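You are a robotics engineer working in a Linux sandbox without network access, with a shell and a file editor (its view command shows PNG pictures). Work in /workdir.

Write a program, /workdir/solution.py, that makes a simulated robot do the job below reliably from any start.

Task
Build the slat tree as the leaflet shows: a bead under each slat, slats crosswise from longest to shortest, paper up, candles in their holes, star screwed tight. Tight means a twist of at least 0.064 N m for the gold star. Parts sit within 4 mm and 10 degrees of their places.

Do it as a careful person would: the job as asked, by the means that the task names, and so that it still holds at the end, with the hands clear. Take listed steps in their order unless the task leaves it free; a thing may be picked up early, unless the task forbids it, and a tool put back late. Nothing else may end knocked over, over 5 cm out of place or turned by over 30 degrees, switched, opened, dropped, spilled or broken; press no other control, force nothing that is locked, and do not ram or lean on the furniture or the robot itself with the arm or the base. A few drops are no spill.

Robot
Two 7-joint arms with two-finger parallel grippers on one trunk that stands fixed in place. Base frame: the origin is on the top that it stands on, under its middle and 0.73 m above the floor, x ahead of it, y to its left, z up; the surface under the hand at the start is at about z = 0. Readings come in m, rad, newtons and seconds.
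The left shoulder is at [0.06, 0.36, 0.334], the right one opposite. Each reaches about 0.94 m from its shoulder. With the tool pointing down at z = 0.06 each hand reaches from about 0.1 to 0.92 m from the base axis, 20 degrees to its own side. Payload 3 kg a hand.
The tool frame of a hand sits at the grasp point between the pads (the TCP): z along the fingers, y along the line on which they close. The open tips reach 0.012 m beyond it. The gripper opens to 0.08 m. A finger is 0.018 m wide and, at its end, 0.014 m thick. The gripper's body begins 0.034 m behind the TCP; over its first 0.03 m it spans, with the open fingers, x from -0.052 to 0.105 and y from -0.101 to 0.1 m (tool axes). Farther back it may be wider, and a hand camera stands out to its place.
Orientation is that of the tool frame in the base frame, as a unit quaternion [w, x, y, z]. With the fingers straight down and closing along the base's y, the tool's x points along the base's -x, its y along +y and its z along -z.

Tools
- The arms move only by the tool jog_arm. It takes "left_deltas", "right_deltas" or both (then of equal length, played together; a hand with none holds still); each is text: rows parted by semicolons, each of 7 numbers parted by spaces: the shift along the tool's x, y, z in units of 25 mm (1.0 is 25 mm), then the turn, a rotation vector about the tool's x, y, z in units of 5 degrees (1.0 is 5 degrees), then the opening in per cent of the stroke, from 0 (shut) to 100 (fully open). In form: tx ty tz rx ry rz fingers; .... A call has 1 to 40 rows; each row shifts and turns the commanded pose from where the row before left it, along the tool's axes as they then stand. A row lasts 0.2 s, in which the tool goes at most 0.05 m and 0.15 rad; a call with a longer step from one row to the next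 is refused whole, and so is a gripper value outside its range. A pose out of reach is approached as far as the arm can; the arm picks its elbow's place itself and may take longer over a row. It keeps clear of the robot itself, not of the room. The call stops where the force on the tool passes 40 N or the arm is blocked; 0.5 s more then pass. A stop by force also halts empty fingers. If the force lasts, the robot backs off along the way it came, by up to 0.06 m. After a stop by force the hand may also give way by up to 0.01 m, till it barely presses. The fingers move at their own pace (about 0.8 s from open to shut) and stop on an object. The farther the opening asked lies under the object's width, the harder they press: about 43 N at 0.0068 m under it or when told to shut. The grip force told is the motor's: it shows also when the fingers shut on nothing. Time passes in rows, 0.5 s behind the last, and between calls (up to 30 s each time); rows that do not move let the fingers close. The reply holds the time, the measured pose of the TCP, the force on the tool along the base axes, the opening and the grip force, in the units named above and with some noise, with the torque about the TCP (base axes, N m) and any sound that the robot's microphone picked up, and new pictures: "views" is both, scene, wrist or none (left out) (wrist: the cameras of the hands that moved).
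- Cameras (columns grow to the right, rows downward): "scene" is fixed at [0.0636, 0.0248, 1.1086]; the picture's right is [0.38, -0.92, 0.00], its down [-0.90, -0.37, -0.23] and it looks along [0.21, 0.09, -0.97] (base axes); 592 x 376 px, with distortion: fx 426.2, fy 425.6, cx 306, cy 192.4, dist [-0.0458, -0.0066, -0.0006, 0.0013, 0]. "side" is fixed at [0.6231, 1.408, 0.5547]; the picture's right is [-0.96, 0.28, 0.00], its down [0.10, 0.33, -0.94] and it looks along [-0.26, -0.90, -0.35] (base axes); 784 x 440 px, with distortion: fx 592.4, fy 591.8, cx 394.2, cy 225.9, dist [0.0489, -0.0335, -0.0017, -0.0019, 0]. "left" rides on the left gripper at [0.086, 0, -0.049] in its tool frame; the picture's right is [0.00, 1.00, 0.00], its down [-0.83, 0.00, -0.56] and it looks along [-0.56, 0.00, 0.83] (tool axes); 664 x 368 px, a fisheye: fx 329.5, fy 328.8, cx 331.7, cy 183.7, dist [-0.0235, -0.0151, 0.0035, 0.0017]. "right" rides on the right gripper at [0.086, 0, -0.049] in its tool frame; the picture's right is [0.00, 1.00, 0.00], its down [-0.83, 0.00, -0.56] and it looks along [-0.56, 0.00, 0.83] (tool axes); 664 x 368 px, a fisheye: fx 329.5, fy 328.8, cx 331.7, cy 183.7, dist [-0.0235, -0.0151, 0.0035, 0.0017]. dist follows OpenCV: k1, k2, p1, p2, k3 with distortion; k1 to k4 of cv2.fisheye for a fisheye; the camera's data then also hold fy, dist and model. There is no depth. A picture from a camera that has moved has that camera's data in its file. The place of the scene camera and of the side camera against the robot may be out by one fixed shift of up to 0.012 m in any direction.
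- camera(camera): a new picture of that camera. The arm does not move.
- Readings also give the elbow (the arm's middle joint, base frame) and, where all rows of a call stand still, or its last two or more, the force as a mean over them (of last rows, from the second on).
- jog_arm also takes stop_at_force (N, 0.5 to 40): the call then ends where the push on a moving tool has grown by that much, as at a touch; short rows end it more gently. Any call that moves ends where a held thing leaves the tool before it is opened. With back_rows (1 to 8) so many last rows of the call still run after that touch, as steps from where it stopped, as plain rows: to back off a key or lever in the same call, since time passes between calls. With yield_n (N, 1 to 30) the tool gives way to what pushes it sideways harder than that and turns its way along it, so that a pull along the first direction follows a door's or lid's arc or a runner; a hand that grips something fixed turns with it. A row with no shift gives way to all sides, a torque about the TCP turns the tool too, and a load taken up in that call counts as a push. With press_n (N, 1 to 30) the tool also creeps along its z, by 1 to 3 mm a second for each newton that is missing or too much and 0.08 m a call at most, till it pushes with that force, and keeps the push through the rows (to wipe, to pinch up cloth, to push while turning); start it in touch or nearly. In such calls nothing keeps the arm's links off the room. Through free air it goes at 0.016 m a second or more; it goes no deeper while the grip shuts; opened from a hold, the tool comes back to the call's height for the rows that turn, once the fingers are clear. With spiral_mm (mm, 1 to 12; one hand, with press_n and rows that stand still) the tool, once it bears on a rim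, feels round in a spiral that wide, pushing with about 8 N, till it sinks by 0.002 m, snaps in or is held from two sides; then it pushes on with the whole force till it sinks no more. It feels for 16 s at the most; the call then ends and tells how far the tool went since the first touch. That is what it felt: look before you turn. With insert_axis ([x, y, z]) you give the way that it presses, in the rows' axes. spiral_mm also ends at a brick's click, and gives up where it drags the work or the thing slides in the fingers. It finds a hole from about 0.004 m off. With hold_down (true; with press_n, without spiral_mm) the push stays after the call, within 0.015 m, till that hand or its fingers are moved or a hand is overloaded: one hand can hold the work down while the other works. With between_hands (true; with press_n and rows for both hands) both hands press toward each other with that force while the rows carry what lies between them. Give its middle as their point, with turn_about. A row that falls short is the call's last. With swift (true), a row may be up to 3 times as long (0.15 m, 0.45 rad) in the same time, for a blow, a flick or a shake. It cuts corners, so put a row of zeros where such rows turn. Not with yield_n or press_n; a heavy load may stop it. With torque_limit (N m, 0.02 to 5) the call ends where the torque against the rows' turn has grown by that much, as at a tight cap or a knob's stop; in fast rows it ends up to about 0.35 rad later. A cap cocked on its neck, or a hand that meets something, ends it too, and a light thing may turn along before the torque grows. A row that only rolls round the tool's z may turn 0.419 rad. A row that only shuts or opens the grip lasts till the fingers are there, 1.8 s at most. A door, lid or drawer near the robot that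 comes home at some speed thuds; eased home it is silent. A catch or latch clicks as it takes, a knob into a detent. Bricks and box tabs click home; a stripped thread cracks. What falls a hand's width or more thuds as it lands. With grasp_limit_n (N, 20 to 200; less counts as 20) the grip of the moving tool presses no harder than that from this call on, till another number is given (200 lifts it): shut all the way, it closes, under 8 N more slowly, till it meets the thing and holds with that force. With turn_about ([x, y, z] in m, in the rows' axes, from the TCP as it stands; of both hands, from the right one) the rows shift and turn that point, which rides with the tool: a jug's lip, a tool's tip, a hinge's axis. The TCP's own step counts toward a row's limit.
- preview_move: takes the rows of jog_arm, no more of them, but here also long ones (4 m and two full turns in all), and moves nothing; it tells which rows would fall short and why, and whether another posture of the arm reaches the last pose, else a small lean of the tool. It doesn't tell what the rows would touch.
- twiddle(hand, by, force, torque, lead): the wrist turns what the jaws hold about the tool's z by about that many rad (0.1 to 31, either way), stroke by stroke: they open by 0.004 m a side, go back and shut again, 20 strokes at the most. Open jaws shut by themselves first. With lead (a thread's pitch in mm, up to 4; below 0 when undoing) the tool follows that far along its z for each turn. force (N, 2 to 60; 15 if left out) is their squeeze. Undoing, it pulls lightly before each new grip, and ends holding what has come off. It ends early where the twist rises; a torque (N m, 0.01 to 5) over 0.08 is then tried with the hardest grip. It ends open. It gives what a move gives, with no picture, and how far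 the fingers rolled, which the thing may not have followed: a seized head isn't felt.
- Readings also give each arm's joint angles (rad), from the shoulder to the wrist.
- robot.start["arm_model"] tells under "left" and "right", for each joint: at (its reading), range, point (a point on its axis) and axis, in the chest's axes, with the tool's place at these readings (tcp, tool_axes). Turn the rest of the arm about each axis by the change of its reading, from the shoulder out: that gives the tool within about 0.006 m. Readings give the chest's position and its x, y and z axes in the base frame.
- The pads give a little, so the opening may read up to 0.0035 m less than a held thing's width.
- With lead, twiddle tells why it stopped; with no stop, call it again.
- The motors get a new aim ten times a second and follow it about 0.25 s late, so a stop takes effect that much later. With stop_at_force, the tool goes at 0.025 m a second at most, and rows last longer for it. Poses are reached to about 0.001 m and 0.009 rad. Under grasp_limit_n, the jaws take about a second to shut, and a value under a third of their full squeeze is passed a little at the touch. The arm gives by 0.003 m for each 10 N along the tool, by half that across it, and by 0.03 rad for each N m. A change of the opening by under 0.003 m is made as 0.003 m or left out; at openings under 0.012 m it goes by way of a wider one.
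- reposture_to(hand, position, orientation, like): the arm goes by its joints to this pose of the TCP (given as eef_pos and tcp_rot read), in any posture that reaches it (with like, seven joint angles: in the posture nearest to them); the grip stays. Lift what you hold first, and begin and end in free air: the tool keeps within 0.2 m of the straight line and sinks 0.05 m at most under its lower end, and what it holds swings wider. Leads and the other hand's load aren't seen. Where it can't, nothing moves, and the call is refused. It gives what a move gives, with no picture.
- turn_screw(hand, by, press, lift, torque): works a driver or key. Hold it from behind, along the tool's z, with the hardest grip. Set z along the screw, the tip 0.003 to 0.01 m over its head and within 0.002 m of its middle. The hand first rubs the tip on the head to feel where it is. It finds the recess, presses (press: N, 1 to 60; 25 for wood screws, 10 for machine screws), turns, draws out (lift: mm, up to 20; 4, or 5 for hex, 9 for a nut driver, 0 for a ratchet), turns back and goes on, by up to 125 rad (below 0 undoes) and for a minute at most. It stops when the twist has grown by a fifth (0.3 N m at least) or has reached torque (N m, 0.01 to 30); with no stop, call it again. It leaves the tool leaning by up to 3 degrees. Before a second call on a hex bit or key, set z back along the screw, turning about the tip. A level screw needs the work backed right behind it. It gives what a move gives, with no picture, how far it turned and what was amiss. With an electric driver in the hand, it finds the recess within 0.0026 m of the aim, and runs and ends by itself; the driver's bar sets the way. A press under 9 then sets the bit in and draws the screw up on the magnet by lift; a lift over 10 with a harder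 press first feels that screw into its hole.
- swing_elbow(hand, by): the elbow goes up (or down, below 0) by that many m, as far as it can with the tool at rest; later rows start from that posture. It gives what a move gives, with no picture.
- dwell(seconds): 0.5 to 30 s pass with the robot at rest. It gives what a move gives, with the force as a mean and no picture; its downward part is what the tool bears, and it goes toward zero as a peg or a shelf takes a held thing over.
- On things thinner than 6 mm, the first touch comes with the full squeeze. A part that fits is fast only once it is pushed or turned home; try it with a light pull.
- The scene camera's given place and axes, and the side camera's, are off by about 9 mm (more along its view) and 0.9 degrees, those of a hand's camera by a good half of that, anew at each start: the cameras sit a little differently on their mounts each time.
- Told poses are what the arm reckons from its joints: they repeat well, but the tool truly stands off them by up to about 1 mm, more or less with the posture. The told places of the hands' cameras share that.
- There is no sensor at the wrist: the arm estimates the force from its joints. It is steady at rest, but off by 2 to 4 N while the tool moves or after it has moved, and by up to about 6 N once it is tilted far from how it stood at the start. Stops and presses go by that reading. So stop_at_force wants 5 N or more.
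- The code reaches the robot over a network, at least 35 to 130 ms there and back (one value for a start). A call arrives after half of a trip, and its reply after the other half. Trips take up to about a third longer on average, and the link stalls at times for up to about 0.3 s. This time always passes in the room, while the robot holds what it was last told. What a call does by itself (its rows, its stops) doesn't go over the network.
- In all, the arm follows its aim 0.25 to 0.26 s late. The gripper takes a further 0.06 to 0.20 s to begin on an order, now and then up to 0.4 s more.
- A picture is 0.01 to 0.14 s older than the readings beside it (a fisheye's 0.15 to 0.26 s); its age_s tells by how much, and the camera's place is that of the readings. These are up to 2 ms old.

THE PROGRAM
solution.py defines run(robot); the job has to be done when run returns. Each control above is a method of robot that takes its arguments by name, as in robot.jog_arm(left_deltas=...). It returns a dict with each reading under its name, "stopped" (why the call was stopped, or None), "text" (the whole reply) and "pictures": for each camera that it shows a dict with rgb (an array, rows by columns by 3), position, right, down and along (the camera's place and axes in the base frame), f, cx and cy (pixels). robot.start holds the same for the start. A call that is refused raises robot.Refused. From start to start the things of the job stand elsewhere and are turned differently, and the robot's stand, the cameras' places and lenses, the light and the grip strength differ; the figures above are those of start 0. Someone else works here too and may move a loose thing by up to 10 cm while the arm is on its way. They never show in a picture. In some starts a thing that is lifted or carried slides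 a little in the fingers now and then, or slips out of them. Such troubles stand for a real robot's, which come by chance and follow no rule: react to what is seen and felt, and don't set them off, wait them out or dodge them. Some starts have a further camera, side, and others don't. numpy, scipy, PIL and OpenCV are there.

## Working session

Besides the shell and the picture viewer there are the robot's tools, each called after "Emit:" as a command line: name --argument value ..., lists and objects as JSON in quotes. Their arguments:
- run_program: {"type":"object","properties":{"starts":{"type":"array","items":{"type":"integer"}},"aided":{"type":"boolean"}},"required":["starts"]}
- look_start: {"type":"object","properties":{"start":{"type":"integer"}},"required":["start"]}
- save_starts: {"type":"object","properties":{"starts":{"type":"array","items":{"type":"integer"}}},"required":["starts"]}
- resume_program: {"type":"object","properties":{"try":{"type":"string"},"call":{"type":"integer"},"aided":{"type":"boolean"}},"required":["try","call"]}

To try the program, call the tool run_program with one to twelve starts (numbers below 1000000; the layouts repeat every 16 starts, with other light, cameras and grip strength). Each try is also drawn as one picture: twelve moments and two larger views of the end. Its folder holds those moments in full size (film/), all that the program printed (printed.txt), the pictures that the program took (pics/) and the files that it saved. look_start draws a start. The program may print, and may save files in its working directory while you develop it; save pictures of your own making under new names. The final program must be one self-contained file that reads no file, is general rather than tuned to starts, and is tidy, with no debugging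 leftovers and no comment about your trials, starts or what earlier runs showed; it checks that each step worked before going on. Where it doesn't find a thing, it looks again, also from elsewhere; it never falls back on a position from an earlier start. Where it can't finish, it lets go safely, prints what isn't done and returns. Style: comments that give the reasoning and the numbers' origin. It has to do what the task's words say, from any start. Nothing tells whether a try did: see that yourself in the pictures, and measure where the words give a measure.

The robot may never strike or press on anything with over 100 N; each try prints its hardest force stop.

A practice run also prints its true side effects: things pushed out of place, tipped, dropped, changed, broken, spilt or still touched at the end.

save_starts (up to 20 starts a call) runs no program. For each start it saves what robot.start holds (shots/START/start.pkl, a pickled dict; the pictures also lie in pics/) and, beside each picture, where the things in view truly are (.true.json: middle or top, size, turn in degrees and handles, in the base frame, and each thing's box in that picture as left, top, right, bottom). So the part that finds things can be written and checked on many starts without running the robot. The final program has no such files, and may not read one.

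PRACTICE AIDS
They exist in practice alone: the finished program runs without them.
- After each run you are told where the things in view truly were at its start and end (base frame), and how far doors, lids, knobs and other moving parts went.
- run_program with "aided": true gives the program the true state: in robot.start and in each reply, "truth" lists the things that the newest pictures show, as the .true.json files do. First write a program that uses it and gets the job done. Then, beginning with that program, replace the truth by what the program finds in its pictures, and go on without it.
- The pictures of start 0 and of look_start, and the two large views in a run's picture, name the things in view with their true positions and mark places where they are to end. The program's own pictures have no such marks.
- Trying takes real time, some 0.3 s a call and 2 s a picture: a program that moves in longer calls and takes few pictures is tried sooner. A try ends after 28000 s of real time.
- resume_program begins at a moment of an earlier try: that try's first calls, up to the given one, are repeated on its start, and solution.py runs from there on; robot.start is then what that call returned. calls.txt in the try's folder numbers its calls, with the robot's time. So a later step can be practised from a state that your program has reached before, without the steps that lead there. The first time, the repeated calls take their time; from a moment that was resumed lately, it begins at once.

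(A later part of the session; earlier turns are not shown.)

```bash
cd /workdir && cat src/40_arm.py src/50_motion.py
```

```text
# ---------------------------------------------------------------------------------------------
# The arms' kinematics and shape
# ---------------------------------------------------------------------------------------------

# The hand in its tool frame, from the data sheet and from pictures taken with the other hand:
# body, the box on its -x side, the camera's stalk and the camera on its +x side.
PALM = (block((-0.021, 0.021), (-0.101, 0.101), (-0.06, -0.034))
        + block((-0.032, 0.032), (-0.104, 0.102), (-0.13, -0.06))
        + block((-0.052, -0.02), (-0.017, 0.017), (-0.078, -0.041))
        + block((-0.04, 0.04), (-0.007, 0.007), (-0.007, 0.007), shift(0.06, 0, -0.072) @ turn("y", -24))
        + block((-0.016, 0.016), (-0.017, 0.017), (-0.028, 0.002), shift(0.086, 0, -0.049) @ turn("y", -34)))


def fingers(gap):
    solid = []
    for side in (-1, 1):
        solid += block((-0.009, 0.009), sorted((side * gap / 2, side * (gap / 2 + 0.014))), (-0.008, TIP))
        solid += block((-0.011, 0.011), sorted((side * (gap / 2 + 0.004), side * (gap / 2 + 0.026))), (-0.034, -0.008))
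    return solid


class Arm:
    """Joint axes from the robot's own model, with balls around the links."""

    def __init__(self, name, start):
        model = start["arm_model"][name]
        chest = pose(start["chest position"], np.array(start["chest axes"]).T)
        self.name = name
        self.zero = np.array(model["at"])
        self.low, self.high = np.array(model["range"]).T
        self.points = carry(chest, model["point"])
        self.axes = unit(np.array(model["axis"]) @ chest[:3, :3].T)
        self.tool = chest @ pose(model["tcp"], Rotation.from_matrix(np.array(model["tool_axes"]).T).as_matrix())
        self.shoulder = self.points[1]
        self.sense = np.sign(self.axes[0, 2])  # the left arm counts its rolling joints the other way

        # Link sizes as the scene camera shows them. The forearm passes the wrist on one side.
        p, a, z = self.points, self.axes, self.tool[:3, 2]
        upper, fore = unit(p[2] - p[1]), a[4] * np.sign(a[4] @ (p[4] - p[3]))
        balls = [(0, p[1] - d * UP, 0.058) for d in (0.1, 0.16)]
        balls += [(0, p[1] + d * a[1], 0.062) for d in (-0.07, 0, 0.07)]
        balls += [(0, p[1] - 0.075 * UP - 0.045 * self.sense * a[1], 0.058)]
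        balls += [(1, p[1] + d * upper, 0.06) for d in (0.1, 0.17, 0.24, 0.3)]
        balls += [(3, p[3] + d * a[3], 0.06) for d in (-0.055, 0, 0.055)]
        balls += [(3, p[4] - d * fore, 0.06) for d in (0.33, 0.27, 0.21)]
        balls += [(4, p[4] - d * fore + 0.08 * self.sense * a[5], 0.04) for d in (0.15, 0.11, 0.06)]
        balls += [(4, p[4] + 0.07 * self.sense * a[5], 0.058), (5, p[4], 0.055)]
        balls += [(5, p[6] - d * z, 0.055) for d in (0.147, 0.087)] + [(6, p[6] - 0.032 * z, 0.05)]
        self.link, self.centres, self.radii = (np.array(column) for column in zip(*balls))
        at = pose(self.shoulder * [1, 1, 0])
        # Felt with a slat's end: from 40 mm up the column is wider than it looks.
        self.stand = (drum(0.072, (0, 0.04), at) + drum(0.089, (0.038, 0.2), at @ shift(0.011), boxes=8)
                      + block((-0.15, 0.0), (-0.095, 0.095), (0, 0.02), at)
                      + block((-0.15, 0.0), (-0.07, 0.07), (0, 0.13), at))

    def links(self, q):
        """How each link has moved from where the model gives it: (postures, 7, 4, 4)."""
        steps = np.tile(np.eye(4), (len(q), 7, 1, 1))
        turns = ((q - self.zero)[:, :, None] * self.axes).reshape(-1, 3)
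        steps[..., :3, :3] = Rotation.from_rotvec(turns).as_matrix().reshape(-1, 7, 3, 3)
        steps[..., :3, 3] = self.points - np.einsum("njab,jb->nja", steps[..., :3, :3], self.points)
        for j in range(1, 7):
            steps[:, j] = steps[:, j - 1] @ steps[:, j]
        return steps

    def tools(self, q):
        return self.links(q)[:, 6] @ self.tool

    def balls(self, q):
        links = self.links(q)[:, self.link]
        return np.einsum("nbij,bj->nbi", links[..., :3, :3], self.centres) + links[..., :3, 3]

    def strain(self, q):
        """A cost of postures, and its slope: near a joint's end, or with the elbow swung out."""
        over = np.maximum(0.35 - (self.high - q), 0) - np.maximum(0.35 - (q - self.low), 0)
        swing = np.array([0, 0, 0.25, 0, 0.1, 0, 0])
        return (8 * over ** 2 + swing * q ** 2).sum(-1), 16 * over + 2 * swing * q

    def solve(self, q, goals, rounds=40, ease=0.0):
        """Damped least squares from the postures q. With `ease` the elbow also seeks less strain."""
        q = q.copy()
        for i in range(rounds + 1):
            links = self.links(q)
            tools = links[:, 6] @ self.tool
            miss = np.c_[goals[:, :3, 3] - tools[:, :3, 3],
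                         0.3 * rotvec(goals[:, :3, :3] @ tools[:, :3, :3].transpose(0, 2, 1))]
            if i == rounds:
                return q, norm(miss, axis=1) < 0.001
            axes = np.einsum("njab,jb->nja", links[..., :3, :3], self.axes)
            points = np.einsum("njab,jb->nja", links[..., :3, :3], self.points) + links[..., :3, 3]
            J = np.concatenate([np.cross(axes, tools[:, None, :3, 3] - points), 0.3 * axes], axis=2)
            wish = -np.clip(ease * self.strain(q)[1], -0.15, 0.15) * (i < rounds - 6)
            rest = miss - np.einsum("nja,nj->na", J, wish)
            step = wish + (J @ np.linalg.solve(J.transpose(0, 2, 1) @ J + 1e-4 * np.eye(6), rest[..., None]))[..., 0]
            step /= np.maximum(1, np.abs(step).max(axis=1, keepdims=True) / 0.4)
            q = np.clip(q + step, self.low + 0.02, self.high - 0.02)

    def postures(self, goals, swings=(0.0,)):
        """Elbow-up postures for each goal: (goals, tries, 7), and which of them reach it."""
        wrists = goals[:, :3, 3] - 0.2 * goals[:, :3, 2] - self.shoulder
        bearing = np.arctan2(wrists[:, 1], wrists[:, 0])
        yaw = np.arctan2(-goals[:, 0, 1], goals[:, 1, 1])
        roll = wrap(self.sense * (bearing - yaw) - (self.low[6] + self.high[6]) / 2, 2 * np.pi)
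        seeds = np.tile([0, 0, 0, 2.3, 0, 0.85, 0], (len(goals), len(swings), 1)).astype(float)
        seeds[..., 0] = self.sense * bearing[:, None] - swings
        seeds[..., 2] = swings
        seeds[..., 6] = (roll + (self.low[6] + self.high[6]) / 2)[:, None]
        seeds = np.clip(seeds, self.low + 0.1, self.high - 0.1).reshape(-1, 7)
        q, reached = self.solve(seeds, np.repeat(goals, len(swings), axis=0), ease=0.15)
        return q.reshape(len(goals), -1, 7), reached.reshape(len(goals), -1)


# ---------------------------------------------------------------------------------------------
# Moving a hand clear of everything known
# ---------------------------------------------------------------------------------------------

class Trouble(Exception):
    """A step didn't work. The job looks at things anew and tries it again."""


# The scene camera's pole stands between the arms, with a bracket that reaches forward.
POLE = drum(0.05, (0, 0.06)) + block((-0.03, 0.03), (-0.03, 0.03), (0, 1.1)) + block((0, 0.065), (-0.035, 0.035), (0.05, 0.2))
CAMERA = shift(0.086, 0, -0.049) @ turn("y", -34)  # in the tool frame; it looks along its z
SPARE = 0.013  # the fingers open this much wider than what they take or let go
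Reach = collections.namedtuple("Reach", "cost index tool high posture")


class Hand:
    def __init__(self, name, scene):
        self.name, self.scene = name, scene
        self.arm = Arm(name, scene.robot.start)
        self.opening = 0.08
        self.load, self.grip, self.width = None, None, 0.0  # the thing held, its pose in the tool frame, its width
        self.camera = Camera(np.eye(4), np.array([1.08, 1, 0.84]))
        self.side = np.sign(self.arm.shoulder[1])
        self.failures = np.zeros((0, 7))  # postures from which a step went wrong
        self.bumps = np.zeros((0, 3))  # where the TCP was heading when the arm met something unknown
        # Where it waits while the other hand works: high up, and on the open side also swung out.
        rest = shift(-0.24, 0.74, 0.42) @ downward(128) if name == "left" else shift(0.4, -0.33, 0.54) @ downward()
        self.rest = self.arm.postures(rest[None])[0][0, 0]

    @property
    def other(self):
        return next(hand for hand in self.scene.hands if hand is not self)

    @property
    def q(self):
        return np.array(self.scene.readings[f"{self.name}_joint angles"])

    @property
    def gap(self):
        return self.scene.readings[f"{self.name}_finger_gap"]

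    @property
    def pose(self):
        rotation = Rotation.from_quat(np.roll(self.scene.readings[f"{self.name}_tcp_rot"], -1))
        return pose(self.scene.readings[f"{self.name}_eef_pos"], rotation.as_matrix())

    @property
    def roll(self):
        """Degrees that the wrist stands from the middle of its range, counted the way that tightens a screw."""
        sense = np.sign(self.arm.axes[6] @ self.arm.tool[:3, 2])
        return sense * np.degrees(self.q[6] - (self.arm.low[6] + self.arm.high[6]) / 2)

    def front(self):
        """The fingers as they stand, with what they hold."""
        return fingers(self.gap) + (moved(self.grip, self.load.solid) if self.load else [])

    def shape(self):
        return moved(self.pose, PALM + self.front())

    def view(self, picture):
        blockers = POLE + moved(self.pose, fingers(self.gap)) + moved(self.other.pose, PALM + fingers(self.other.gap))
        for hand in self.scene.hands:
            links = zip(hand.arm.balls(hand.q[None])[0], hand.arm.radii, hand.arm.link)
            blockers += hand.arm.stand + [(pose(centre), np.full(3, 0.9 * radius)) for centre, radius, link in links
                                          if hand is not self or link < 4]
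        return View(picture, self.camera, blockers)

    def look(self):
        """A picture may be 0.26 s old, so the hand rests first."""
        self.scene.call("dwell", seconds=0.5)
        return self.view(self.scene.robot.camera(camera=self.name)["pictures"][self.name])

    def look_at(self, target, distance, yaw, lean, avoid=()):
        """A picture of the target from about that side, or None if the arm can't get there."""
        changes = list(itertools.product((0, 20, -20, 40, -40), (0, 10, -10)))
        cameras = [downward(yaw + a, lean + b) @ CAMERA for a, b in changes]
        tools = np.array([pose(target - distance * T[:3, 2], T[:3, :3]) @ inv(CAMERA) for T in cameras])
        solid = self.scene.obstacles() + self.other.shape() + list(avoid)
        costs = [abs(a) / 20 + abs(b) / 10 for a, b in changes]
        reach = next(self.reaches(tools, costs, self.front(), np.zeros(3), solid, self.other.q), None)
        if not reach or not self.travel(reach.posture):
            return None
        view = self.look()
        view.blockers += moved(self.pose, self.front())
        return view

    # ----- clearances -----

    def hand_gaps(self, tools, front, solid):
        """The palm keeps 3 mm more than the fingers, as small turns move its ends farther."""
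        return np.minimum(solid_gaps(tools, PALM, solid + self.scene.ground() + self.arm.stand) - 0.003,
                          solid_gaps(tools, front, solid + self.arm.stand))

    def arm_gaps(self, q, front, solid, partner):
        """Room of the links, and of the hand from both arms. Links keep 10 mm more, for the elbow's play."""
        arm, other = self.arm, self.other.arm
        balls, tools, outer = arm.balls(q), arm.tools(q), arm.link >= 4
        solid = solid + self.scene.ground() + other.stand + moved(other.tools(partner[None])[0], PALM)
        gaps = [ball_gaps(balls[:, arm.link > 0], arm.radii[arm.link > 0], solid) - 0.01,
                ball_gaps(balls[:, outer], arm.radii[outer], arm.stand) - 0.01]
        others = np.broadcast_to(other.balls(partner[None]), balls.shape)
        for own, centres, radii in ((outer, balls[:, arm.link < 2], arm.radii[arm.link < 2]), (arm.link > 0, others, other.radii)):
            between = norm(balls[:, own, None] - centres[:, None], axis=-1) - arm.radii[own, None] - radii
            local = np.einsum("nbi,nij->nbj", centres - tools[:, None, :3, 3], tools[:, :3, :3])
            gaps += [between.min(axis=(1, 2)) - 0.01, ball_gaps(local, radii, PALM + front) - 0.01]
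        return np.min(gaps, axis=0)

    def reaches(self, tools, costs, front, rise, solid, partner=None):
        """Ways to stand at one of `tools` and move straight by `rise` from there, roughly best first."""
        partner = self.other.rest if partner is None else partner
        costs, shares, swings = np.array(costs), (0, 0.15, 0.35, 0.65, 1), (0.0, 0.7, -0.7, 1.4, -1.4)
        lines = np.repeat(tools[None], len(shares), axis=0)
        lines[..., :3, 3] += np.reshape(shares, (-1, 1, 1)) * rise
        left = np.nonzero(solid_gaps(tools, front, self.scene.ground(), far=0.002) > 0.0005)[0]
        left, found = left[np.argsort(costs[left], kind="stable")], []
        for first in range(0, len(left), 48):
            batch = left[first:first + 48]
            while found and found[0].cost < costs[batch[0]] + 6:  # an easy way costs about 3 more than its tool pose
                yield found.pop(0)
            room = self.hand_gaps(lines[:, batch].reshape(-1, 4, 4), front, solid).reshape(len(shares), -1).min(0)
            batch, room = batch[room > 0.001], room[room > 0.001]
            if not len(batch):
                continue
            q, good = self.arm.postures(tools[batch], swings)
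            q, index, room = q[good], np.repeat(batch, len(swings))[good.ravel()], np.repeat(room, len(swings))[good.ravel()]
            if not len(q):
                continue
            cost = costs[index] + 0.012 / (room + 0.002) + self.arm.strain(q)[0]
            room = self.arm_gaps(q, front, solid, partner)
            for line in lines[2::2]:
                q, good = self.arm.solve(q, line[index], rounds=8)
                room = np.minimum(room, np.where(good, self.arm_gaps(q, front, solid, partner), -1))
            cost += 0.03 / (np.abs(room) + 0.01) + self.arm.strain(q)[0] + 0.15 * np.abs(q - self.q).max(axis=1)
            cost += 4 * (np.abs(q[:, None] - self.failures).max(axis=-1) < 0.3).sum(axis=1)
            found += [Reach(cost[i], index[i], tools[index[i]], lines[-1, index[i]], q[i]) for i in np.nonzero(room > 0)[0]]
            found.sort(key=lambda reach: reach.cost)
        yield from found

    def failed(self, posture, text):
        """The trouble to raise. Other postures are then preferred, so that the next try goes differently."""
        self.failures = np.r_[self.failures, [posture]]
        return Trouble(text)

    # ----- long moves, by the joints -----

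    def path_gaps(self, q):
        front, solid, tools = self.front(), self.scene.obstacles(), self.arm.tools(q)
        solid = solid + self.other.shape()
        return np.min([self.hand_gaps(tools, front, solid), self.arm_gaps(q, front, solid, self.other.q),
                       solid_gaps(tools, front, self.scene.ground()),
                       norm(tools[:, None, :3, 3] - self.bumps, axis=-1).min(axis=1, initial=1) - 0.08], axis=0)

    def route(self, goal, margin, detours, banned):
        """The quickest chain of joint-space lines that keeps the margin, by way of raised postures and random detours."""
        ends = np.array([self.q, goal])
        tools = self.arm.tools(ends)
        seeds, vias, random = [], [], np.random.default_rng(detours)
        for q, tool in zip(ends, tools):
            outward = unit((tool[:3, 3] - self.arm.shoulder) * [1, 1, 0])
            for height, out in itertools.product((0.0, 0.2, 0.31, 0.38), (0, 0.1, -0.1)):
                seeds.append(q)
                vias.append(pose(out * outward + UP * max(height - tool[2, 3], 0.02)) @ tool)
        for share in random.uniform(-0.5, 1.5, detours).clip(0, 1):
            seeds.append(ends[0] + share * (ends[1] - ends[0]))
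            away = random.normal(size=3) * random.choice((0.03, 0.08, 0.15))
            vias.append(shift(*away[:2], abs(away[2])) @ self.arm.tools(seeds[-1][None])[0])
        eases = 0.15 * (np.arange(len(vias)) % 2)[:, None]
        vias, good = self.arm.solve(np.array(seeds), np.array(vias), rounds=15, ease=eases)
        between = np.linspace(*ends, 7)
        # High up, near and far, on bearings between the ends', with their rolls or one between.
        middle = np.array([(q[0] + q[2], raised, 0, bent, 0, wrist, roll) for q in between for roll in (q[6], *ends[:, 6])
                           for raised, bent, wrist in ((-0.24, 2.11, 1.27), (-0.69, 2.53, 1.3))])
        nodes = np.concatenate([ends, vias[good], np.clip(middle, self.arm.low + 0.1, self.arm.high - 0.1)])
        room = self.path_gaps(nodes)

        def needed(points):  # less near the two ends, which may well lie close to things
            away = norm(points[:, None] - tools[:, :3, 3], axis=-1)
            return np.minimum(margin, (room[:2] - 0.004 + 3 * margin * away).min(axis=1))

        def free(a, b):
            q = np.linspace(a, b, 4 + int(np.abs(b - a).max() / 0.04))
            points = self.arm.tools(q)[:, :3, 3]
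            straight = np.linspace(points[0], points[-1], len(q))
            return (norm(points - straight, axis=1).max() < 0.16 and points[:, 2].min() > straight[:, 2].min() - 0.03
                    and (self.path_gaps(q) >= needed(points)).all())

        nodes = nodes[room >= needed(self.arm.tools(nodes)[:, :3, 3])]
        times = 0.8 + 1.4 * np.abs(nodes[:, None] - nodes).max(axis=-1)  # seconds that reposture_to takes
        for refused in banned:
            times[0, np.abs(nodes - refused).max(axis=1) < 0.05] = np.inf
        checked = set()
        while True:
            before = csgraph.dijkstra(times, indices=1, return_predecessors=True, directed=False)[1]
            if before[0] < 0:
                return None
            chain = [0]
            while chain[-1] != 1:
                chain.append(before[chain[-1]])
            for a, b in zip(chain, chain[1:]):
                if (a, b) not in checked and not free(nodes[a], nodes[b]):
                    times[a, b] = times[b, a] = np.inf
                    break
                checked.add((a, b))
            else:
                return nodes[chain[1:]]

    def travel(self, goal):
        """Goes to a posture, and tells whether there was a free way."""
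        banned = []
        for _ in range(6):
            if np.abs(goal - self.q).max() < 0.003:
                return True
            routes = (self.route(goal, *effort, banned) for effort in ((0.035, 0), (0.02, 0), (0.015, 40), (0.008, 100), (0.006, 400)))
            chain = next((chain for chain in routes if chain is not None), None)
            if chain is None:
                break
            try:
                for q in chain:
                    tool = self.arm.tools(q[None])[0]
                    stopped = self.scene.call("reposture_to", hand=self.name, position=tool[:3, 3].tolist(), like=q.tolist(),
                                              orientation=np.roll(Rotation.from_matrix(tool[:3, :3]).as_quat(), 1).tolist())
                    self.follow()
                    if stopped:
                        at = self.pose[:3, 3]
                        self.bumps = np.r_[self.bumps, [at + 0.03 * unit(tool[:3, 3] - at)]]
                        raise Trouble(f"the {self.name} arm was stopped on its way: {stopped}")
                return True
            except self.scene.robot.Refused:
                banned.append(q)
        return False

    def go(self, goal):
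        if not self.travel(goal):
            raise self.failed(goal, f"no free way for the {self.name} arm")

    def park(self):
        """If the other hand bars the way, that one goes first."""
        if np.abs(self.q - self.rest).max() > 0.15 and not self.travel(self.rest):
            self.other.go(self.other.rest)
            self.go(self.rest)

    # ----- short moves, in straight lines -----

    def rows(self, goals, step, degrees):
        rows, at = [], self.pose
        for goal in goals:
            start, count = at, int(max(np.divide(apart(at, goal), (step, degrees)))) + 1
            for share in np.arange(1, count + 1) / count:
                local = inv(at) @ blend(start, goal, share)
                rows.append([*local[:3, 3] / 0.025, *np.degrees(rotvec(local)) / 5])
                at = at @ local
        return "; ".join(" ".join(f"{value:.5f}" for value in [*row, self.opening / 0.0008]) for row in rows or [[0] * 6])

    def move(self, *goals, step=0.015, degrees=8, **options):
        """Straight through the goals, so far in each row; tells why it stopped short, if it did."""
        stopped = self.scene.call("jog_arm", **{f"{self.name}_deltas": self.rows(goals, step, degrees)}, views="none", **options)
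        self.follow()
        return stopped

    def spin(self, by, axis, rate=8, **options):
        """Rolls by so many degrees, `rate` in a row, about the upright line through the point `axis`."""
        pivot, tool = pose(axis), self.pose
        turns = np.linspace(0, by, int(abs(by) / rate) + 2)[1:]
        return self.move(*(pivot @ turn("z", -a) @ inv(pivot) @ tool for a in turns), degrees=rate + 0.1, **options)

    def set_fingers(self, opening):
        if opening != self.opening:
            self.opening = opening
            self.move()

    def follow(self):
        """What the hand holds goes with it, unless it has left the fingers."""
        if self.load:
            self.load.pose = self.pose @ self.grip
            if self.gap < 0.004 or "left the tool" in (self.scene.readings["stopped"] or ""):
                lost, self.load.pose, self.load = self.load, None, None
                raise Trouble(f"the {lost.name} slipped out of the fingers")

    def take(self, thing, grasp):
        """Shuts the fingers, and tells by their gap whether they have it; the pads give by up to 3.5 mm."""
        self.set_fingers(0.0)
        if not grasp.width - 0.004 < self.gap < grasp.width + 0.002:
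            self.set_fingers(grasp.width + SPARE)
            return False
        off = inv(self.pose) @ thing.pose @ grasp.tool
        centred = twist(np.r_[off[:3, 3], rotvec(off)] * [1, 0, 1, 0, 1, 0])  # the pads square it between them
        self.load, self.grip, self.width = thing, centred @ inv(grasp.tool), grasp.width
        return True

    def lift(self, high):
        """Toward `high`, as far as what the hand holds stays clear of the arm's column."""
        line = np.array([blend(self.pose, high, share) for share in np.linspace(0.2, 1, 9)])
        clear = np.minimum.accumulate(solid_gaps(line, self.front(), self.arm.stand) > 0.008)
        self.move(line[max(clear.sum() - 1, 0)])

    def release(self, spare=SPARE):
        self.load = None
        self.set_fingers(self.width + spare)
```

```bash
cd /workdir && cat src/60_scene.py
```

```text
# ---------------------------------------------------------------------------------------------
# Where things are
# ---------------------------------------------------------------------------------------------

MOUNTS = leeway(6, 6, 0.5, 0.5)  # the data sheet's play of a hand camera on its mount
SEATED = leeway(1, 0.7, 1, 3)  # a part's play on the rod


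def pinched(tool):
    """The play of a thing between the pads."""
    return leeway((4, 0.5), 3, (3, 10), 2, tool)


class Scene:
    """The robot's latest readings and what is known of the things. A thing without a pose is missing."""

    def __init__(self, robot):
        self.robot, self.readings = robot, robot.start
        self.hands = [Hand(name, self) for name in ("left", "right")]
        self.leaflet, self.foot, self.rack, self.star = Leaflet(), Foot(), Rack(), Star()
        self.beads, self.candles = [Bead() for _ in range(6)], [Candle() for _ in range(6)]
        self.slats = [Slat(length) for length in SLAT_LENGTHS]
        self.everything = [self.foot, self.rack, *self.slats, *self.beads, self.star, *self.candles]
        self.stack = []  # the beads and slats on the rod, from the bottom up
        self.lit = {}  # the candle in each hole, by (slat, the hole's x)
        self.calibrated = False

    def call(self, method, **arguments):
        self.readings = getattr(self.robot, method)(**arguments)
        return self.readings["stopped"]

    def holder(self, thing):
        return next((hand for hand in self.hands if hand.load is thing), None)

    def known(self):
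        return [thing for thing in (self.leaflet, *self.everything) if thing.pose is not None]

    def missing(self):
        return [thing for thing in self.everything if thing.pose is None]

    def star_is_on(self):
        return self.star.pose is not None and self.on_rod(self.star, Foot.stud - 0.001)

    def on_rod(self, thing, below):
        local = inv(self.foot.pose) @ thing.pose
        return bool(norm(local[:2, 3]) < 0.004 and local[2, 3] < below)

    def tree(self):
        parts = [self.foot, *self.stack, *self.lit.values(), *[self.star] * self.star_is_on()]
        return [part for part in parts if not self.holder(part)]

    def spare(self, things):
        """Those that are found and not yet on the tree; first what a hand holds, then the nearest to the tree."""
        things = [thing for thing in things if thing.pose is not None and thing not in self.tree()]
        return sorted(things, key=lambda thing: (not self.holder(thing), norm(thing.place - self.foot.place)))

    def seat(self, level):
        """The place of the stack's part number `level`. The longest slat lies left to right, as the leaflet shows."""
        height = Foot.top + 0.0268 * (level // 2) + (0.0209 if level % 2 else 0.0074)
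        return self.foot.pose @ shift(z=height) @ turn("z", 90 + 90 * (level // 2))

    def holes(self):
        return [(slat, x) for slat in self.slats for x in slat.sockets]

    def ground(self):
        return moved(self.leaflet.pose, Leaflet.ground)

    def stands(self):
        return [box for hand in self.hands for box in hand.arm.stand]

    def coming(self, thing):
        """What will be on the tree by the time a loose thing's turn comes, with 6 mm to spare."""
        count = 6 if thing not in (*self.slats, *self.beads) else self.slats.index(thing) if thing in self.slats else \
            len(self.stack) // 2 + len(self.stack) % 2 + self.spare(self.beads).index(thing)
        seats = [(slat, self.seat(2 * i + 1)) for i, slat in enumerate(self.slats[:count])]
        candles = [moved(seat @ shift(x), Candle.solid) for slat, seat in seats for x in slat.sockets if thing is self.star]
        return grown(sum([moved(seat, slat.solid) for slat, seat in seats] + candles, []), 0.006)

    def obstacles(self, skip=()):
        things = [thing for thing in self.known() if thing not in skip and not self.holder(thing)]
        return POLE + moved(self.leaflet.pose, Leaflet.room) + [box for thing in things for box in thing.body()]

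    # ----- things in pictures -----

    def confirm(self, thing, views, spread, reach=10):
        """Fits a thing near where it should be. If it doesn't show there, its pose stays as it was."""
        before = thing.pose
        fit([([thing], spread)], views, self.known(), reach)
        found = match([thing], views, self.known())
        if found.share < thing.sure - 0.1 or found.seen < 0.1:
            thing.pose = before
        return thing.pose is not before

    def arrange(self):
        """Sets the tree's parts where its build puts them. Only a slat's turn within its play, and the star, are free."""
        before = self.foot.pose
        self.foot.pose = shift(*before[:2, 3], BOARD) @ turn("z", heading(before))
        if self.star in self.tree():
            self.star.pose = self.foot.pose @ inv(before) @ self.star.pose
        for level, part in enumerate(self.stack):
            part.pose = pose(self.seat(level)[:3, 3]) @ turn("z", heading(part.pose))
        for (slat, x), candle in self.lit.items():
            candle.pose = slat.pose @ shift(x)

    def fit_tree(self, views, groups=(), mounts=(), tilt=0.3):
        """Fits the tree as these pictures show it, arm errors and all; each slat with its candles has a little play."""
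        self.arrange()
        parts = self.tree()
        before = [part.pose for part in parts]
        slats = [([slat, *(candle for hole, candle in self.lit.items() if hole[0] is slat)], leeway(0.25, 0.2, tilt, 2))
                 for slat in self.stack[1::2]]
        fit([(parts, leeway(4, 0.7, 0.1, 1)), *slats, *groups], views, self.known(), reach=10, mounts=mounts)
        if match(parts, views, self.known()).share < 0.6:
            for part, T in zip(parts, before):
                part.pose = T
            raise Trouble("the tree isn't where it was")

    def choose(self, thing, seeds, views, spread, least=None):
        """Takes the seed from which the thing fits best without lying in something else, if it fits well."""
        best, winner = least or thing.sure, None
        for thing.pose in seeds:
            fit([([thing], spread)], views, self.known())
            found = match([thing], views, self.known())
            if found.share > best and found.seen > min(0.5, 0.15 * len(views)) and not self.overlaps(thing):
                best, winner = found.share, thing.pose
                if best > thing.sure + 0.1:
                    break
        thing.pose = winner
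        return winner is not None

    def overlaps(self, thing):
        """By more than the solids' coarseness. The rod goes through things, and candles stand in their holes."""
        skip = [thing, self.foot, self.rack, *self.slats * isinstance(thing, Candle), *self.candles * (thing is self.rack)]
        if thing in (self.leaflet, self.foot):
            return False
        return solid_gaps(thing.pose[None], thing.solid, self.obstacles(skip) + self.ground())[0] < -0.006

    def settle(self, thing, views):
        """What lies nearly flat on board or table is taken to lie flat, which makes its place surer."""
        for ground, rest in itertools.product((BOARD, 0), thing.rests):
            normal = thing.pose[:3, :3] @ rest[2, :3]
            if angle(normal, UP) < thing.flat and abs(thing.place[2] - ground - rest[2, 3]) < 0.002:
                thing.pose = pose((*thing.place[:2], ground + rest[2, 3]), pointing(UP, normal)[:3, :3].T @ thing.pose[:3, :3])
                fit([([thing], STANDING)], views, self.known(), reach=3)
                return STANDING
        return LEANING

    def search(self, thing, views):
        """Poses on board and table where something of the thing's colour and footprint shows."""
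        solid = self.obstacles([thing])
        for rest in thing.rests:
            height = BOARD + carry(rest, thing.outlines[0].points)[:, 2].mean()
            for T in Plan(views, self.leaflet, thing.colour, height, solid).search(thing, rest, 6):
                yield shift(z=BOARD) @ T

    def find_again(self, thing, views):
        """A loose thing, near where it lay or else anywhere in these pictures."""
        if not self.choose(thing, itertools.chain([thing.pose], self.search(thing, views)), views, leeway(20, 2, 6, 30)):
            raise Trouble(f"the {thing.name} isn't where it was")
        self.settle(thing, views)

    def find_held(self, hand, views):
        """How a thing sits in the fingers now: it may have slid along the pads, or swung between them."""
        thing, tool = hand.load, hand.pose
        slips = [np.eye(4), *(turn("y", swing) for swing in (12, -12, 25, -25)),
                 *(shift(x / 1000, 0, z / 1000) for x in (0, 8, -8, 16, -16) for z in (0, 6))]
        if not self.choose(thing, (tool @ slip @ hand.grip for slip in slips), views, pinched(tool), thing.sure - 0.08):
            thing.pose = tool @ hand.grip
            return False
        hand.grip = inv(tool) @ thing.pose
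        return True

    def find_foot(self, views):
        """If someone has moved the tree, its parts have gone along. The rod's square repeats every 90 degrees."""
        if self.foot.pose is None:
            before, parts = np.eye(4), []
        else:
            before, parts = self.foot.pose, self.tree()[1:]
            with contextlib.suppress(Trouble):
                return self.fit_tree(views)
        local = [inv(before) @ part.pose for part in parts]
        for thing in (self.foot, *parts):
            thing.pose = None
        best, winner = 0.5, before if parts else None
        for seed, yaw in itertools.product(list(self.search(self.foot, views))[:3], range(-80, 100, 20) if parts else (0, 30, -30)):
            self.foot.pose = seed @ turn("z", heading(before) + yaw)
            for part, T in zip(parts, local):
                part.pose = self.foot.pose @ T
            fit([([self.foot, *parts], STANDING)], views, self.known())
            share = match([self.foot, *parts], views, self.known()).share
            if share > best + 0.01:
                best, winner = share, self.foot.pose
        self.foot.pose = winner
        for part, T in zip(parts, local):
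            part.pose = winner @ T
        if best == 0.5:
            raise Trouble("the tree's foot isn't to be seen")

    def other_places(self, thing):
        """Where a missing thing may be apart from the ground: on the rod, or in a hole."""
        if isinstance(thing, Candle):
            racked = [] if self.rack.pose is None else [self.rack.pose @ shift(x, 0, 0.0005) for x in Rack.sockets]
            return racked + [slat.pose @ shift(x) for slat, x in self.holes() if slat in self.stack]
        if thing is self.star and len(self.stack) == 12:
            return [self.foot.pose @ shift(z=z) @ turn("z", yaw) for z in (0.2, 0.205) for yaw in range(0, 180, 20)]
        if thing in self.next_parts():
            seat = self.seat(len(self.stack))
            return [shift(z=z) @ seat for z in np.arange(0, BOARD + Foot.stud + 0.01 - seat[2, 3], 0.012)]
        return []

    def next_parts(self):
        level = len(self.stack)
        return [] if level == 12 else [self.slats[level // 2]] if level % 2 else self.beads

    def review(self, views):
        """Checks each thing that isn't held or locked on the rod, and searches for those that are missing."""
        self.find_foot(views)
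        free = [thing for thing in self.everything[1:] if thing not in self.stack and not self.holder(thing)]
        spreads = {thing: STANDING if thing is self.rack else UPRIGHT if thing in self.candles else LEANING for thing in free}
        for thing in free:
            if thing.pose is not None:
                self.choose(thing, [thing.pose], views, spreads[thing])
        for thing in free:
            if thing.pose is None and not self.choose(thing, self.other_places(thing), views, UPRIGHT):
                self.choose(thing, self.search(thing, views), views, STANDING if thing is self.rack else LEANING)
        groups = [([thing], self.settle(thing, views)) for thing in self.spare(free) if thing not in (self.rack, *self.candles)]
        if not self.calibrated:
            self.calibrated = True
            groups.append(([self.foot], STANDING))
            fit(groups, views, self.known(), reach=4, mounts=[(hand.camera, MOUNTS) for hand in self.hands])
            self.review(views + [view for hand in self.hands for view in self.calibrate_closely(hand, groups)])
        self.take_stock()

    def take_stock(self):
        """Counts as placed what is within the task's 4 mm and 10 degrees of its place."""
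        seat = self.seat(len(self.stack))
        for part in self.spare(self.next_parts()):
            turned = 0 if isinstance(part, Bead) else abs(wrap(heading(part.pose) - heading(seat), 180))
            if norm(part.place - seat[:3, 3]) < 0.004 and max(angle(part.pose[:3, 2], UP), turned) < 10 and not self.holder(part):
                self.stack.append(part)
                break
        candles = [candle for candle in self.candles if candle.pose is not None and not self.holder(candle)]
        self.lit = {(slat, x): candle for (slat, x), candle in itertools.product(self.holes(), candles) if slat in self.stack
                    and norm(candle.place - carry(slat.pose, (x, 0, 0))) < 0.003 and angle(candle.pose[:3, 2], UP) < 10}

    # ----- looking around -----

    def find_leaflet(self):
        """From high up, above the tallest thing. The leaflet tells where board and walls are."""
        for hand in self.hands:
            hand.move(shift(0.42, hand.pose[1, 3], 0.42) @ downward(), step=0.04)
        shifts = np.array(list(itertools.product(np.arange(-0.12, 0.14, 0.008), np.arange(-0.3, 0.3, 0.008), [0])))
        views, seeds = [], []
        for x, y in ((0.33, 0.3), (0.4, 0.16), (0.3, 0.42)):
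            for hand in self.hands:
                hand.move(shift(x, hand.side * y, 0.42) @ downward(), step=0.04)
                views.append(hand.look())
            for view in views[-2:]:
                self.leaflet.pose = shift(0.5, view.pose[1, 3], BOARD)
                sweep(self.leaflet, view, shifts)
                fit([([self.leaflet], STANDING)], [view])
                seeds.append((match([self.leaflet], [view]), self.leaflet.pose))
            found, self.leaflet.pose = max(seeds, key=lambda seed: seed[0].share * seed[0].seen)
            if found.share > 0.4 and found.seen > 0.5:
                return views
        self.leaflet.pose = None
        raise Trouble("the leaflet isn't to be seen")

    def calibrate(self, views):
        """A first fit of the cameras' mounts, on the leaflet; and their colour casts, by the board's middle colour."""
        fit([([self.leaflet], STANDING)], views, reach=24, mounts=[(hand.camera, MOUNTS) for hand in self.hands])
        board = carry(self.leaflet.pose, list(itertools.product(np.arange(-0.33, 0, 0.02), np.arange(-0.42, 0.42, 0.02), [0])))
        for hand in self.hands:
            seen = [(view, view.project(board)) for view in views if view.camera is hand.camera]
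            colours = np.concatenate([view.read(pixels)[view.shows(pixels)] for view, pixels in seen])
            hand.camera.tint[:] *= np.median(colours / colours[:, 1:2], axis=0)

    def calibrate_closely(self, hand, groups):
        """Over the rod only the wrist rolls: the arm's own errors stay the same, and near and far things both show."""
        tools = np.array([pose(self.foot.place + 0.245 * UP) @ downward(yaw) for yaw in range(0, 360, 90)])
        over = next(hand.reaches(tools, np.zeros(4), hand.front(), np.zeros(3), self.obstacles()), None)
        middle, views = (hand.arm.low[6] + hand.arm.high[6]) / 2, []
        hand.other.park()
        for roll in (-2.1, 0, 2.1) if over else ():
            if hand.travel(np.r_[over.posture[:6], middle + roll]):
                views.append(hand.look())
        if len(views) == 3:
            fit(groups, views, self.known(), reach=5, mounts=[(hand.camera, leeway(1.5, 1.5, 0.3, 0.3))])
        return views

    def survey(self):
        """Each hand looks at its half of the board from four sides; then, for what is missing, from elsewhere."""
        views = self.find_leaflet() if self.leaflet.pose is None else []
        rounds = ([(-0.2, 0.2, 0.42, *side) for side in ((0, 30), (80, 10), (160, 20), (-80, 25))],
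                  [(-0.4, 0.1, 0.4, 0, 40), (-0.4, 0.45, 0.4, 0, 30), (0, 0.42, 0.38, 40, 20), (-0.17, 0.08, 0.36, 90, -10)])
        for looks in rounds:
            for hand in self.hands:
                hand.other.park()
                for x, y, distance, yaw, lean in looks:
                    views.append(hand.look_at(carry(self.leaflet.pose, (x, hand.side * y, 0)), distance, hand.side * yaw, lean))
            views = [view for view in views if view]
            if not self.calibrated:
                self.calibrate(views)
            self.review(views)
            if not self.missing():
                return
```

```bash
cd /workdir && cat src/70_fetch.py
```

```text
# ---------------------------------------------------------------------------------------------
# Getting a thing into the hand that can put it in its place
# ---------------------------------------------------------------------------------------------

Errand = collections.namedtuple("Errand", "seat rise")  # where a thing is let go, and from how far above it comes
Way = collections.namedtuple("Way", "cost hand grasp pick")


class Fetcher:
    def __init__(self, scene):
        self.scene = scene

    def picks(self, hand, thing, grasps, solid):
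        """Ways to take a thing where it lies: from above, or else along the fingers, from under something.

        If it leans, the hand may stay up to 16 degrees nearer to level than it does; the pads then square it.
        """
        for width, group in itertools.groupby(grasps, key=lambda grasp: grasp.width):
            options, tried = [], set()
            for grasp in group:
                tool = thing.pose @ grasp.tool
                slope = np.degrees(np.arcsin(np.clip(tool[2, 1], -1, 1)))
                options.append((grasp, tool, grasp.cost))
                for cant in np.clip(slope, -16, 16) * np.array([0.5, 1]) if 6 < abs(slope) < 25 else ():
                    options.append((grasp, tool @ shift(z=0.007) @ turn("x", cant) @ shift(z=-0.007), grasp.cost + abs(cant) / 4))
            group, tools, costs = (list(column) for column in zip(*options))
            tools, costs = np.array(tools), np.array(costs)
            closing = tools[:, :3, 1]
            rises = 0.06 * np.r_[unit(UP - closing * closing[:, 2:]), -tools[:, :3, 2]]
            for pick in hand.reaches(np.r_[tools, tools], np.r_[costs, costs + 4], fingers(width + SPARE), rises, solid):
                if pick.index not in tried:
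                    tried.add(pick.index)
                    yield Way(pick.cost, hand, group[pick.index % len(group)], pick)

    def put(self, hand, thing, grasp, errand):
        tools = errand.seat @ thing.twins @ grasp.tool
        return next(hand.reaches(tools, np.zeros(len(tools)), fingers(grasp.width + SPARE), errand.rise * UP,
                                 self.scene.obstacles([thing])), None)

    def best_way(self, thing, errand=None, solid=None):
        """The best way to take the thing. One that doesn't serve for the errand means a second grip, and costs more."""
        solid = self.scene.obstacles([thing]) if solid is None else solid
        grasps, ways = list(thing.grasps()), []
        for hand in self.scene.hands if errand else ():
            tried = []
            for way in self.picks(hand, thing, [grasp for grasp in grasps if thing.serves(grasp.tool)], solid):
                if not any(np.allclose(twin, way.grasp.tool) for twin in tried):
                    tried += list(thing.twins @ way.grasp.tool)
                    put = self.put(hand, thing, way.grasp, errand)
                    if put:
                        ways.append(way._replace(cost=way.cost + put.cost))
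                    if put or len(tried) > 20 * len(thing.twins):
                        break
        for hand in self.scene.hands if all(way.cost > 12 for way in ways) else ():
            ways += [way._replace(cost=way.cost + 10) for way in itertools.islice(self.picks(hand, thing, grasps, solid), 1)]
        return min(ways, key=lambda way: way.cost, default=None)

    def close_in(self, hand, thing, grasp, pick, tool):
        """Down to `tool` the way the pick was planned, and shut. A stop within 3 mm of it is the board under the tips."""
        high = pose(pick.high[:3, 3] - pick.tool[:3, 3]) @ tool
        hand.move(high)
        hand.move(tool, stop_at_force=10)
        if apart(hand.pose, tool)[0] > 0.003 or not hand.take(thing, grasp):
            hand.move(high)
            raise hand.failed(pick.posture, f"the fingers missed the {thing.name}")
        return high

    def pick_up(self, thing, errand=None):
        """Plans anew if the close look shows the thing elsewhere than planned for."""
        for _ in range(4):
            way = self.best_way(thing, errand)
            if way is None:
                self.unblock(thing)
                continue
            hand, planned = way.hand, thing.pose
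            hand.other.park()
            hand.set_fingers(way.grasp.width + SPARE)
            hand.go(way.pick.posture)
            self.scene.find_again(thing, [hand.look()])
            thing.pose = min(thing.pose @ thing.twins, key=lambda twin: apart(twin, planned)[1])
            distance, degrees = apart(planned, thing.pose)
            if distance < 0.004 and degrees < 8:
                hand.lift(self.close_in(hand, thing, way.grasp, way.pick, thing.pose @ inv(planned) @ way.pick.tool))
                return hand
        raise Trouble(f"the {thing.name} can't be taken")

    def unblock(self, thing):
        """Lays aside a neighbour that keeps the fingers from the thing; failing that, slides the thing out."""
        scene = self.scene
        neighbours = scene.spare([*scene.beads, *scene.slats, scene.star])
        for other in sorted(neighbours, key=lambda other: solid_gaps(thing.pose[None], thing.solid, other.body(), far=0.1)[0])[:4]:
            if other is not thing and self.best_way(thing, solid=scene.obstacles([thing, other])) and self.best_way(other):
                return self.lay_aside(self.pick_up(other))
        self.drag(thing)

    def slides(self, thing):
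        """Level shifts, the shortest first, that bring the thing clear of its neighbours to where it can be taken."""
        scene, start = self.scene, thing.pose
        solid = scene.obstacles([thing])
        for length, yaw in itertools.product((0.04, 0.07, 0.1, 0.14, 0.19), range(0, 360, 20)):
            slide = carry(turn("z", yaw), (length, 0, 0))
            line = np.array([pose(share * slide) @ start for share in np.linspace(0, 1, 9)])
            gaps = [solid_gaps(line, thing.solid, others, far=0.004) for others in (solid + scene.stands(), scene.ground())]
            if all(gap.min() > gap[0] - 0.001 for gap in gaps):
                thing.pose = line[-1]
                way = self.best_way(thing, solid=grown(solid, 0.005))
                thing.pose = start
                if way:
                    yield slide

    def drag(self, thing):
        """Shut fingers need less room than open ones, and the pads hold better on the thing than it does on the board."""
        scene, solid = self.scene, self.scene.obstacles([thing])
        touches = list(itertools.product(thing.backs, range(0, 360, 15), (0, 15, -15, -25, 30, 45)))
        tools = np.array([pinch(carry(thing.pose, point) + depth * UP, yaw, lean, 0, -0.009 * np.sign(lean))
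                          for (point, depth), yaw, lean in touches]).reshape(-1, 4, 4)
        costs = np.array([abs(lean) / 15 + 40 * norm(point[:2]) for (point, _), _, lean in touches])
        ways = [(hand, press) for hand in scene.hands
                for press in itertools.islice(hand.reaches(tools, costs, fingers(0), 0.05 * UP, solid), 12)]
        for slide in self.slides(thing) if ways else ():
            for hand, press in sorted(ways, key=lambda way: way[1].cost):
                if all(next(hand.reaches(tool[None], [0], fingers(0), slide, solid), None) for tool in (press.tool, press.high)):
                    hand.other.park()
                    hand.set_fingers(0.0)
                    hand.go(press.posture)
                    planned = thing.pose
                    scene.find_again(thing, [hand.look()])
                    if norm(thing.place - planned[:3, 3]) < 0.005:
                        hand.move(shift(z=-0.004) @ press.tool, stop_at_force=6)
                        pressed = shift(z=-0.002) @ hand.pose  # about 7 N, by the arm's give
                        hand.move(pressed, pose(slide) @ pressed, step=0.008)
                        thing.pose = pose(slide) @ thing.pose
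                        hand.move(shift(z=0.052) @ hand.pose)
                        scene.find_again(thing, [hand.look()])
                    return
        raise Trouble(f"the {thing.name} is out of both hands' reach")

    def spot(self, hand, rests):
        """A way to lay what the hand holds on a free patch of the board, where the tree will leave room for a hand.

        If the hand can't lean enough to lay it flat, it is set on an edge, from which it tips flat.
        """
        scene, thing, grasp = self.scene, hand.load, inv(hand.grip)
        points = np.concatenate([outline.points for outline in thing.outlines])
        solid, tools, costs = scene.obstacles() + scene.coming(thing), [], []
        places = np.array(list(itertools.product(np.arange(-0.31, 0.1, 0.03), np.arange(-0.39, 0.4, 0.03), [0])))
        for rest, yaw in itertools.product(rests, range(0, 360, 45)):
            lying = turn("z", yaw) @ min(rest @ thing.twins, key=lambda T: (T @ grasp)[2, 2])
            ends = places[:, None] + carry(lying, points)
            inside = (ends[..., 0].min(axis=1) > -0.335) & (np.abs(ends[..., 1]).max(axis=1) < 0.43)
            spots = np.array([scene.leaflet.pose @ pose(place) for place in places[inside]])
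            room = solid_gaps(spots @ lying, thing.solid, solid + scene.stands(), far=0.06)
            for tip in (0, 15, -15, 30, -30):
                tool = lying @ grasp @ turn("y", tip)
                rise = 0.001 - carry(tool @ hand.grip, points)[:, 2].min()
                drop = rise + (tool @ hand.grip - lying)[2, 3]
                if drop < 0.012 and (tip == 0 or tool[2, 2] < (lying @ grasp)[2, 2]):
                    tools.append(spots[room > 0.015] @ shift(z=rise) @ tool)
                    costs.append(0.25 / room[room > 0.015] + 3 * np.abs(tools[-1][:, 1, 3]) + 600 * drop)
        return next(hand.reaches(np.concatenate(tools), np.concatenate(costs), fingers(hand.width + SPARE), 0.05 * UP, solid), None)

    def lay_aside(self, hand, spot=None):
        spot = spot or self.spot(hand, hand.load.rests)
        if spot is None:
            raise Trouble(f"there is no room to lay the {hand.load.name} down")
        hand.other.park()
        hand.go(spot.posture)
        hand.move(spot.tool, stop_at_force=6)
        hand.release()
        hand.move(spot.high)

    def meeting(self, giver):
        """Postures in which the giver offers the thing, high over the board, and the other hand can take it."""
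        scene, thing, taker = self.scene, giver.load, giver.other
        offers = list(itertools.product((0.36, 0.43, 0.3), (0, 0.1, -0.1), (0, 25, -25), (45, 30, 60, 90)))
        tools = np.array([shift(x, y, 0.38) @ downward(90 * taker.side + yaw, -lean) for x, y, yaw, lean in offers])
        costs = [abs(lean - 45) / 30 + 3 * abs(y) for _, y, _, lean in offers]
        grasps = [grasp for grasp in thing.grasps() if thing.serves(grasp.tool)]
        best, tried = None, set()
        for offer in giver.reaches(tools, costs, giver.front(), np.zeros(3), scene.obstacles()):
            if offer.index in tried or best and offer.cost > best[0] - 2:
                continue
            tried.add(offer.index)
            takes = offer.tool @ giver.grip @ np.array([grasp.tool for grasp in grasps])
            solid = scene.obstacles() + moved(offer.tool, PALM + fingers(giver.width + SPARE))
            take = next(taker.reaches(takes, [grasp.cost for grasp in grasps], fingers(grasps[0].width + SPARE),
                                      -0.07 * takes[:, :3, 2], solid, offer.posture), None)
            if take and (best is None or offer.cost + take.cost < best[0]):
                best = (offer.cost + take.cost, offer, take, grasps[take.index])
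        return best

    def hand_over(self, giver, offer, take, grasp):
        scene, thing, taker = self.scene, giver.load, giver.other
        taker.park()
        giver.go(offer.posture)
        taker.set_fingers(grasp.width + SPARE)
        taker.go(take.posture)
        if not scene.find_held(giver, [giver.look(), taker.look()]):
            self.lay_aside(giver)
            raise Trouble(f"the {thing.name} has shifted in the fingers")
        scene.confirm(thing, [taker.look()], leeway(1.5, 1.5, 0.5, 0.5), reach=5)  # the two arms differ by 1 to 2 mm
        self.close_in(taker, thing, grasp, take, thing.pose @ grasp.tool)
        giver.release()
        giver.move(giver.pose @ shift(z=-0.08))
        giver.park()
        return taker

    def fetch(self, things, errand):
        """Brings one of the things over the errand's seat; returns the hand that holds it."""
        scene = self.scene
        spare = scene.spare(things)
        if not spare:
            raise Trouble(f"no {things[0].name} is to be seen")
        thing = spare[0]
        for hand in scene.hands:
            if hand.load and hand.load is not thing:
                self.lay_aside(hand)
        for _ in range(3):
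            hand = scene.holder(thing) or self.pick_up(thing, errand)
            grasp = Grasp(0, inv(hand.grip), hand.width)
            put = thing.serves(grasp.tool) and self.put(hand, thing, grasp, errand)
            if put:
                hand.other.park()
                hand.go(put.posture)
                return hand
            spot = self.spot(hand, [rest for rest in thing.rests if rest[2, 2] > 0.9])
            meeting = not spot and self.meeting(hand)
            if meeting:
                self.hand_over(hand, *meeting[1:])
            else:
                self.lay_aside(hand, spot)
        raise Trouble(f"the {thing.name} can't be brought to its place")
```

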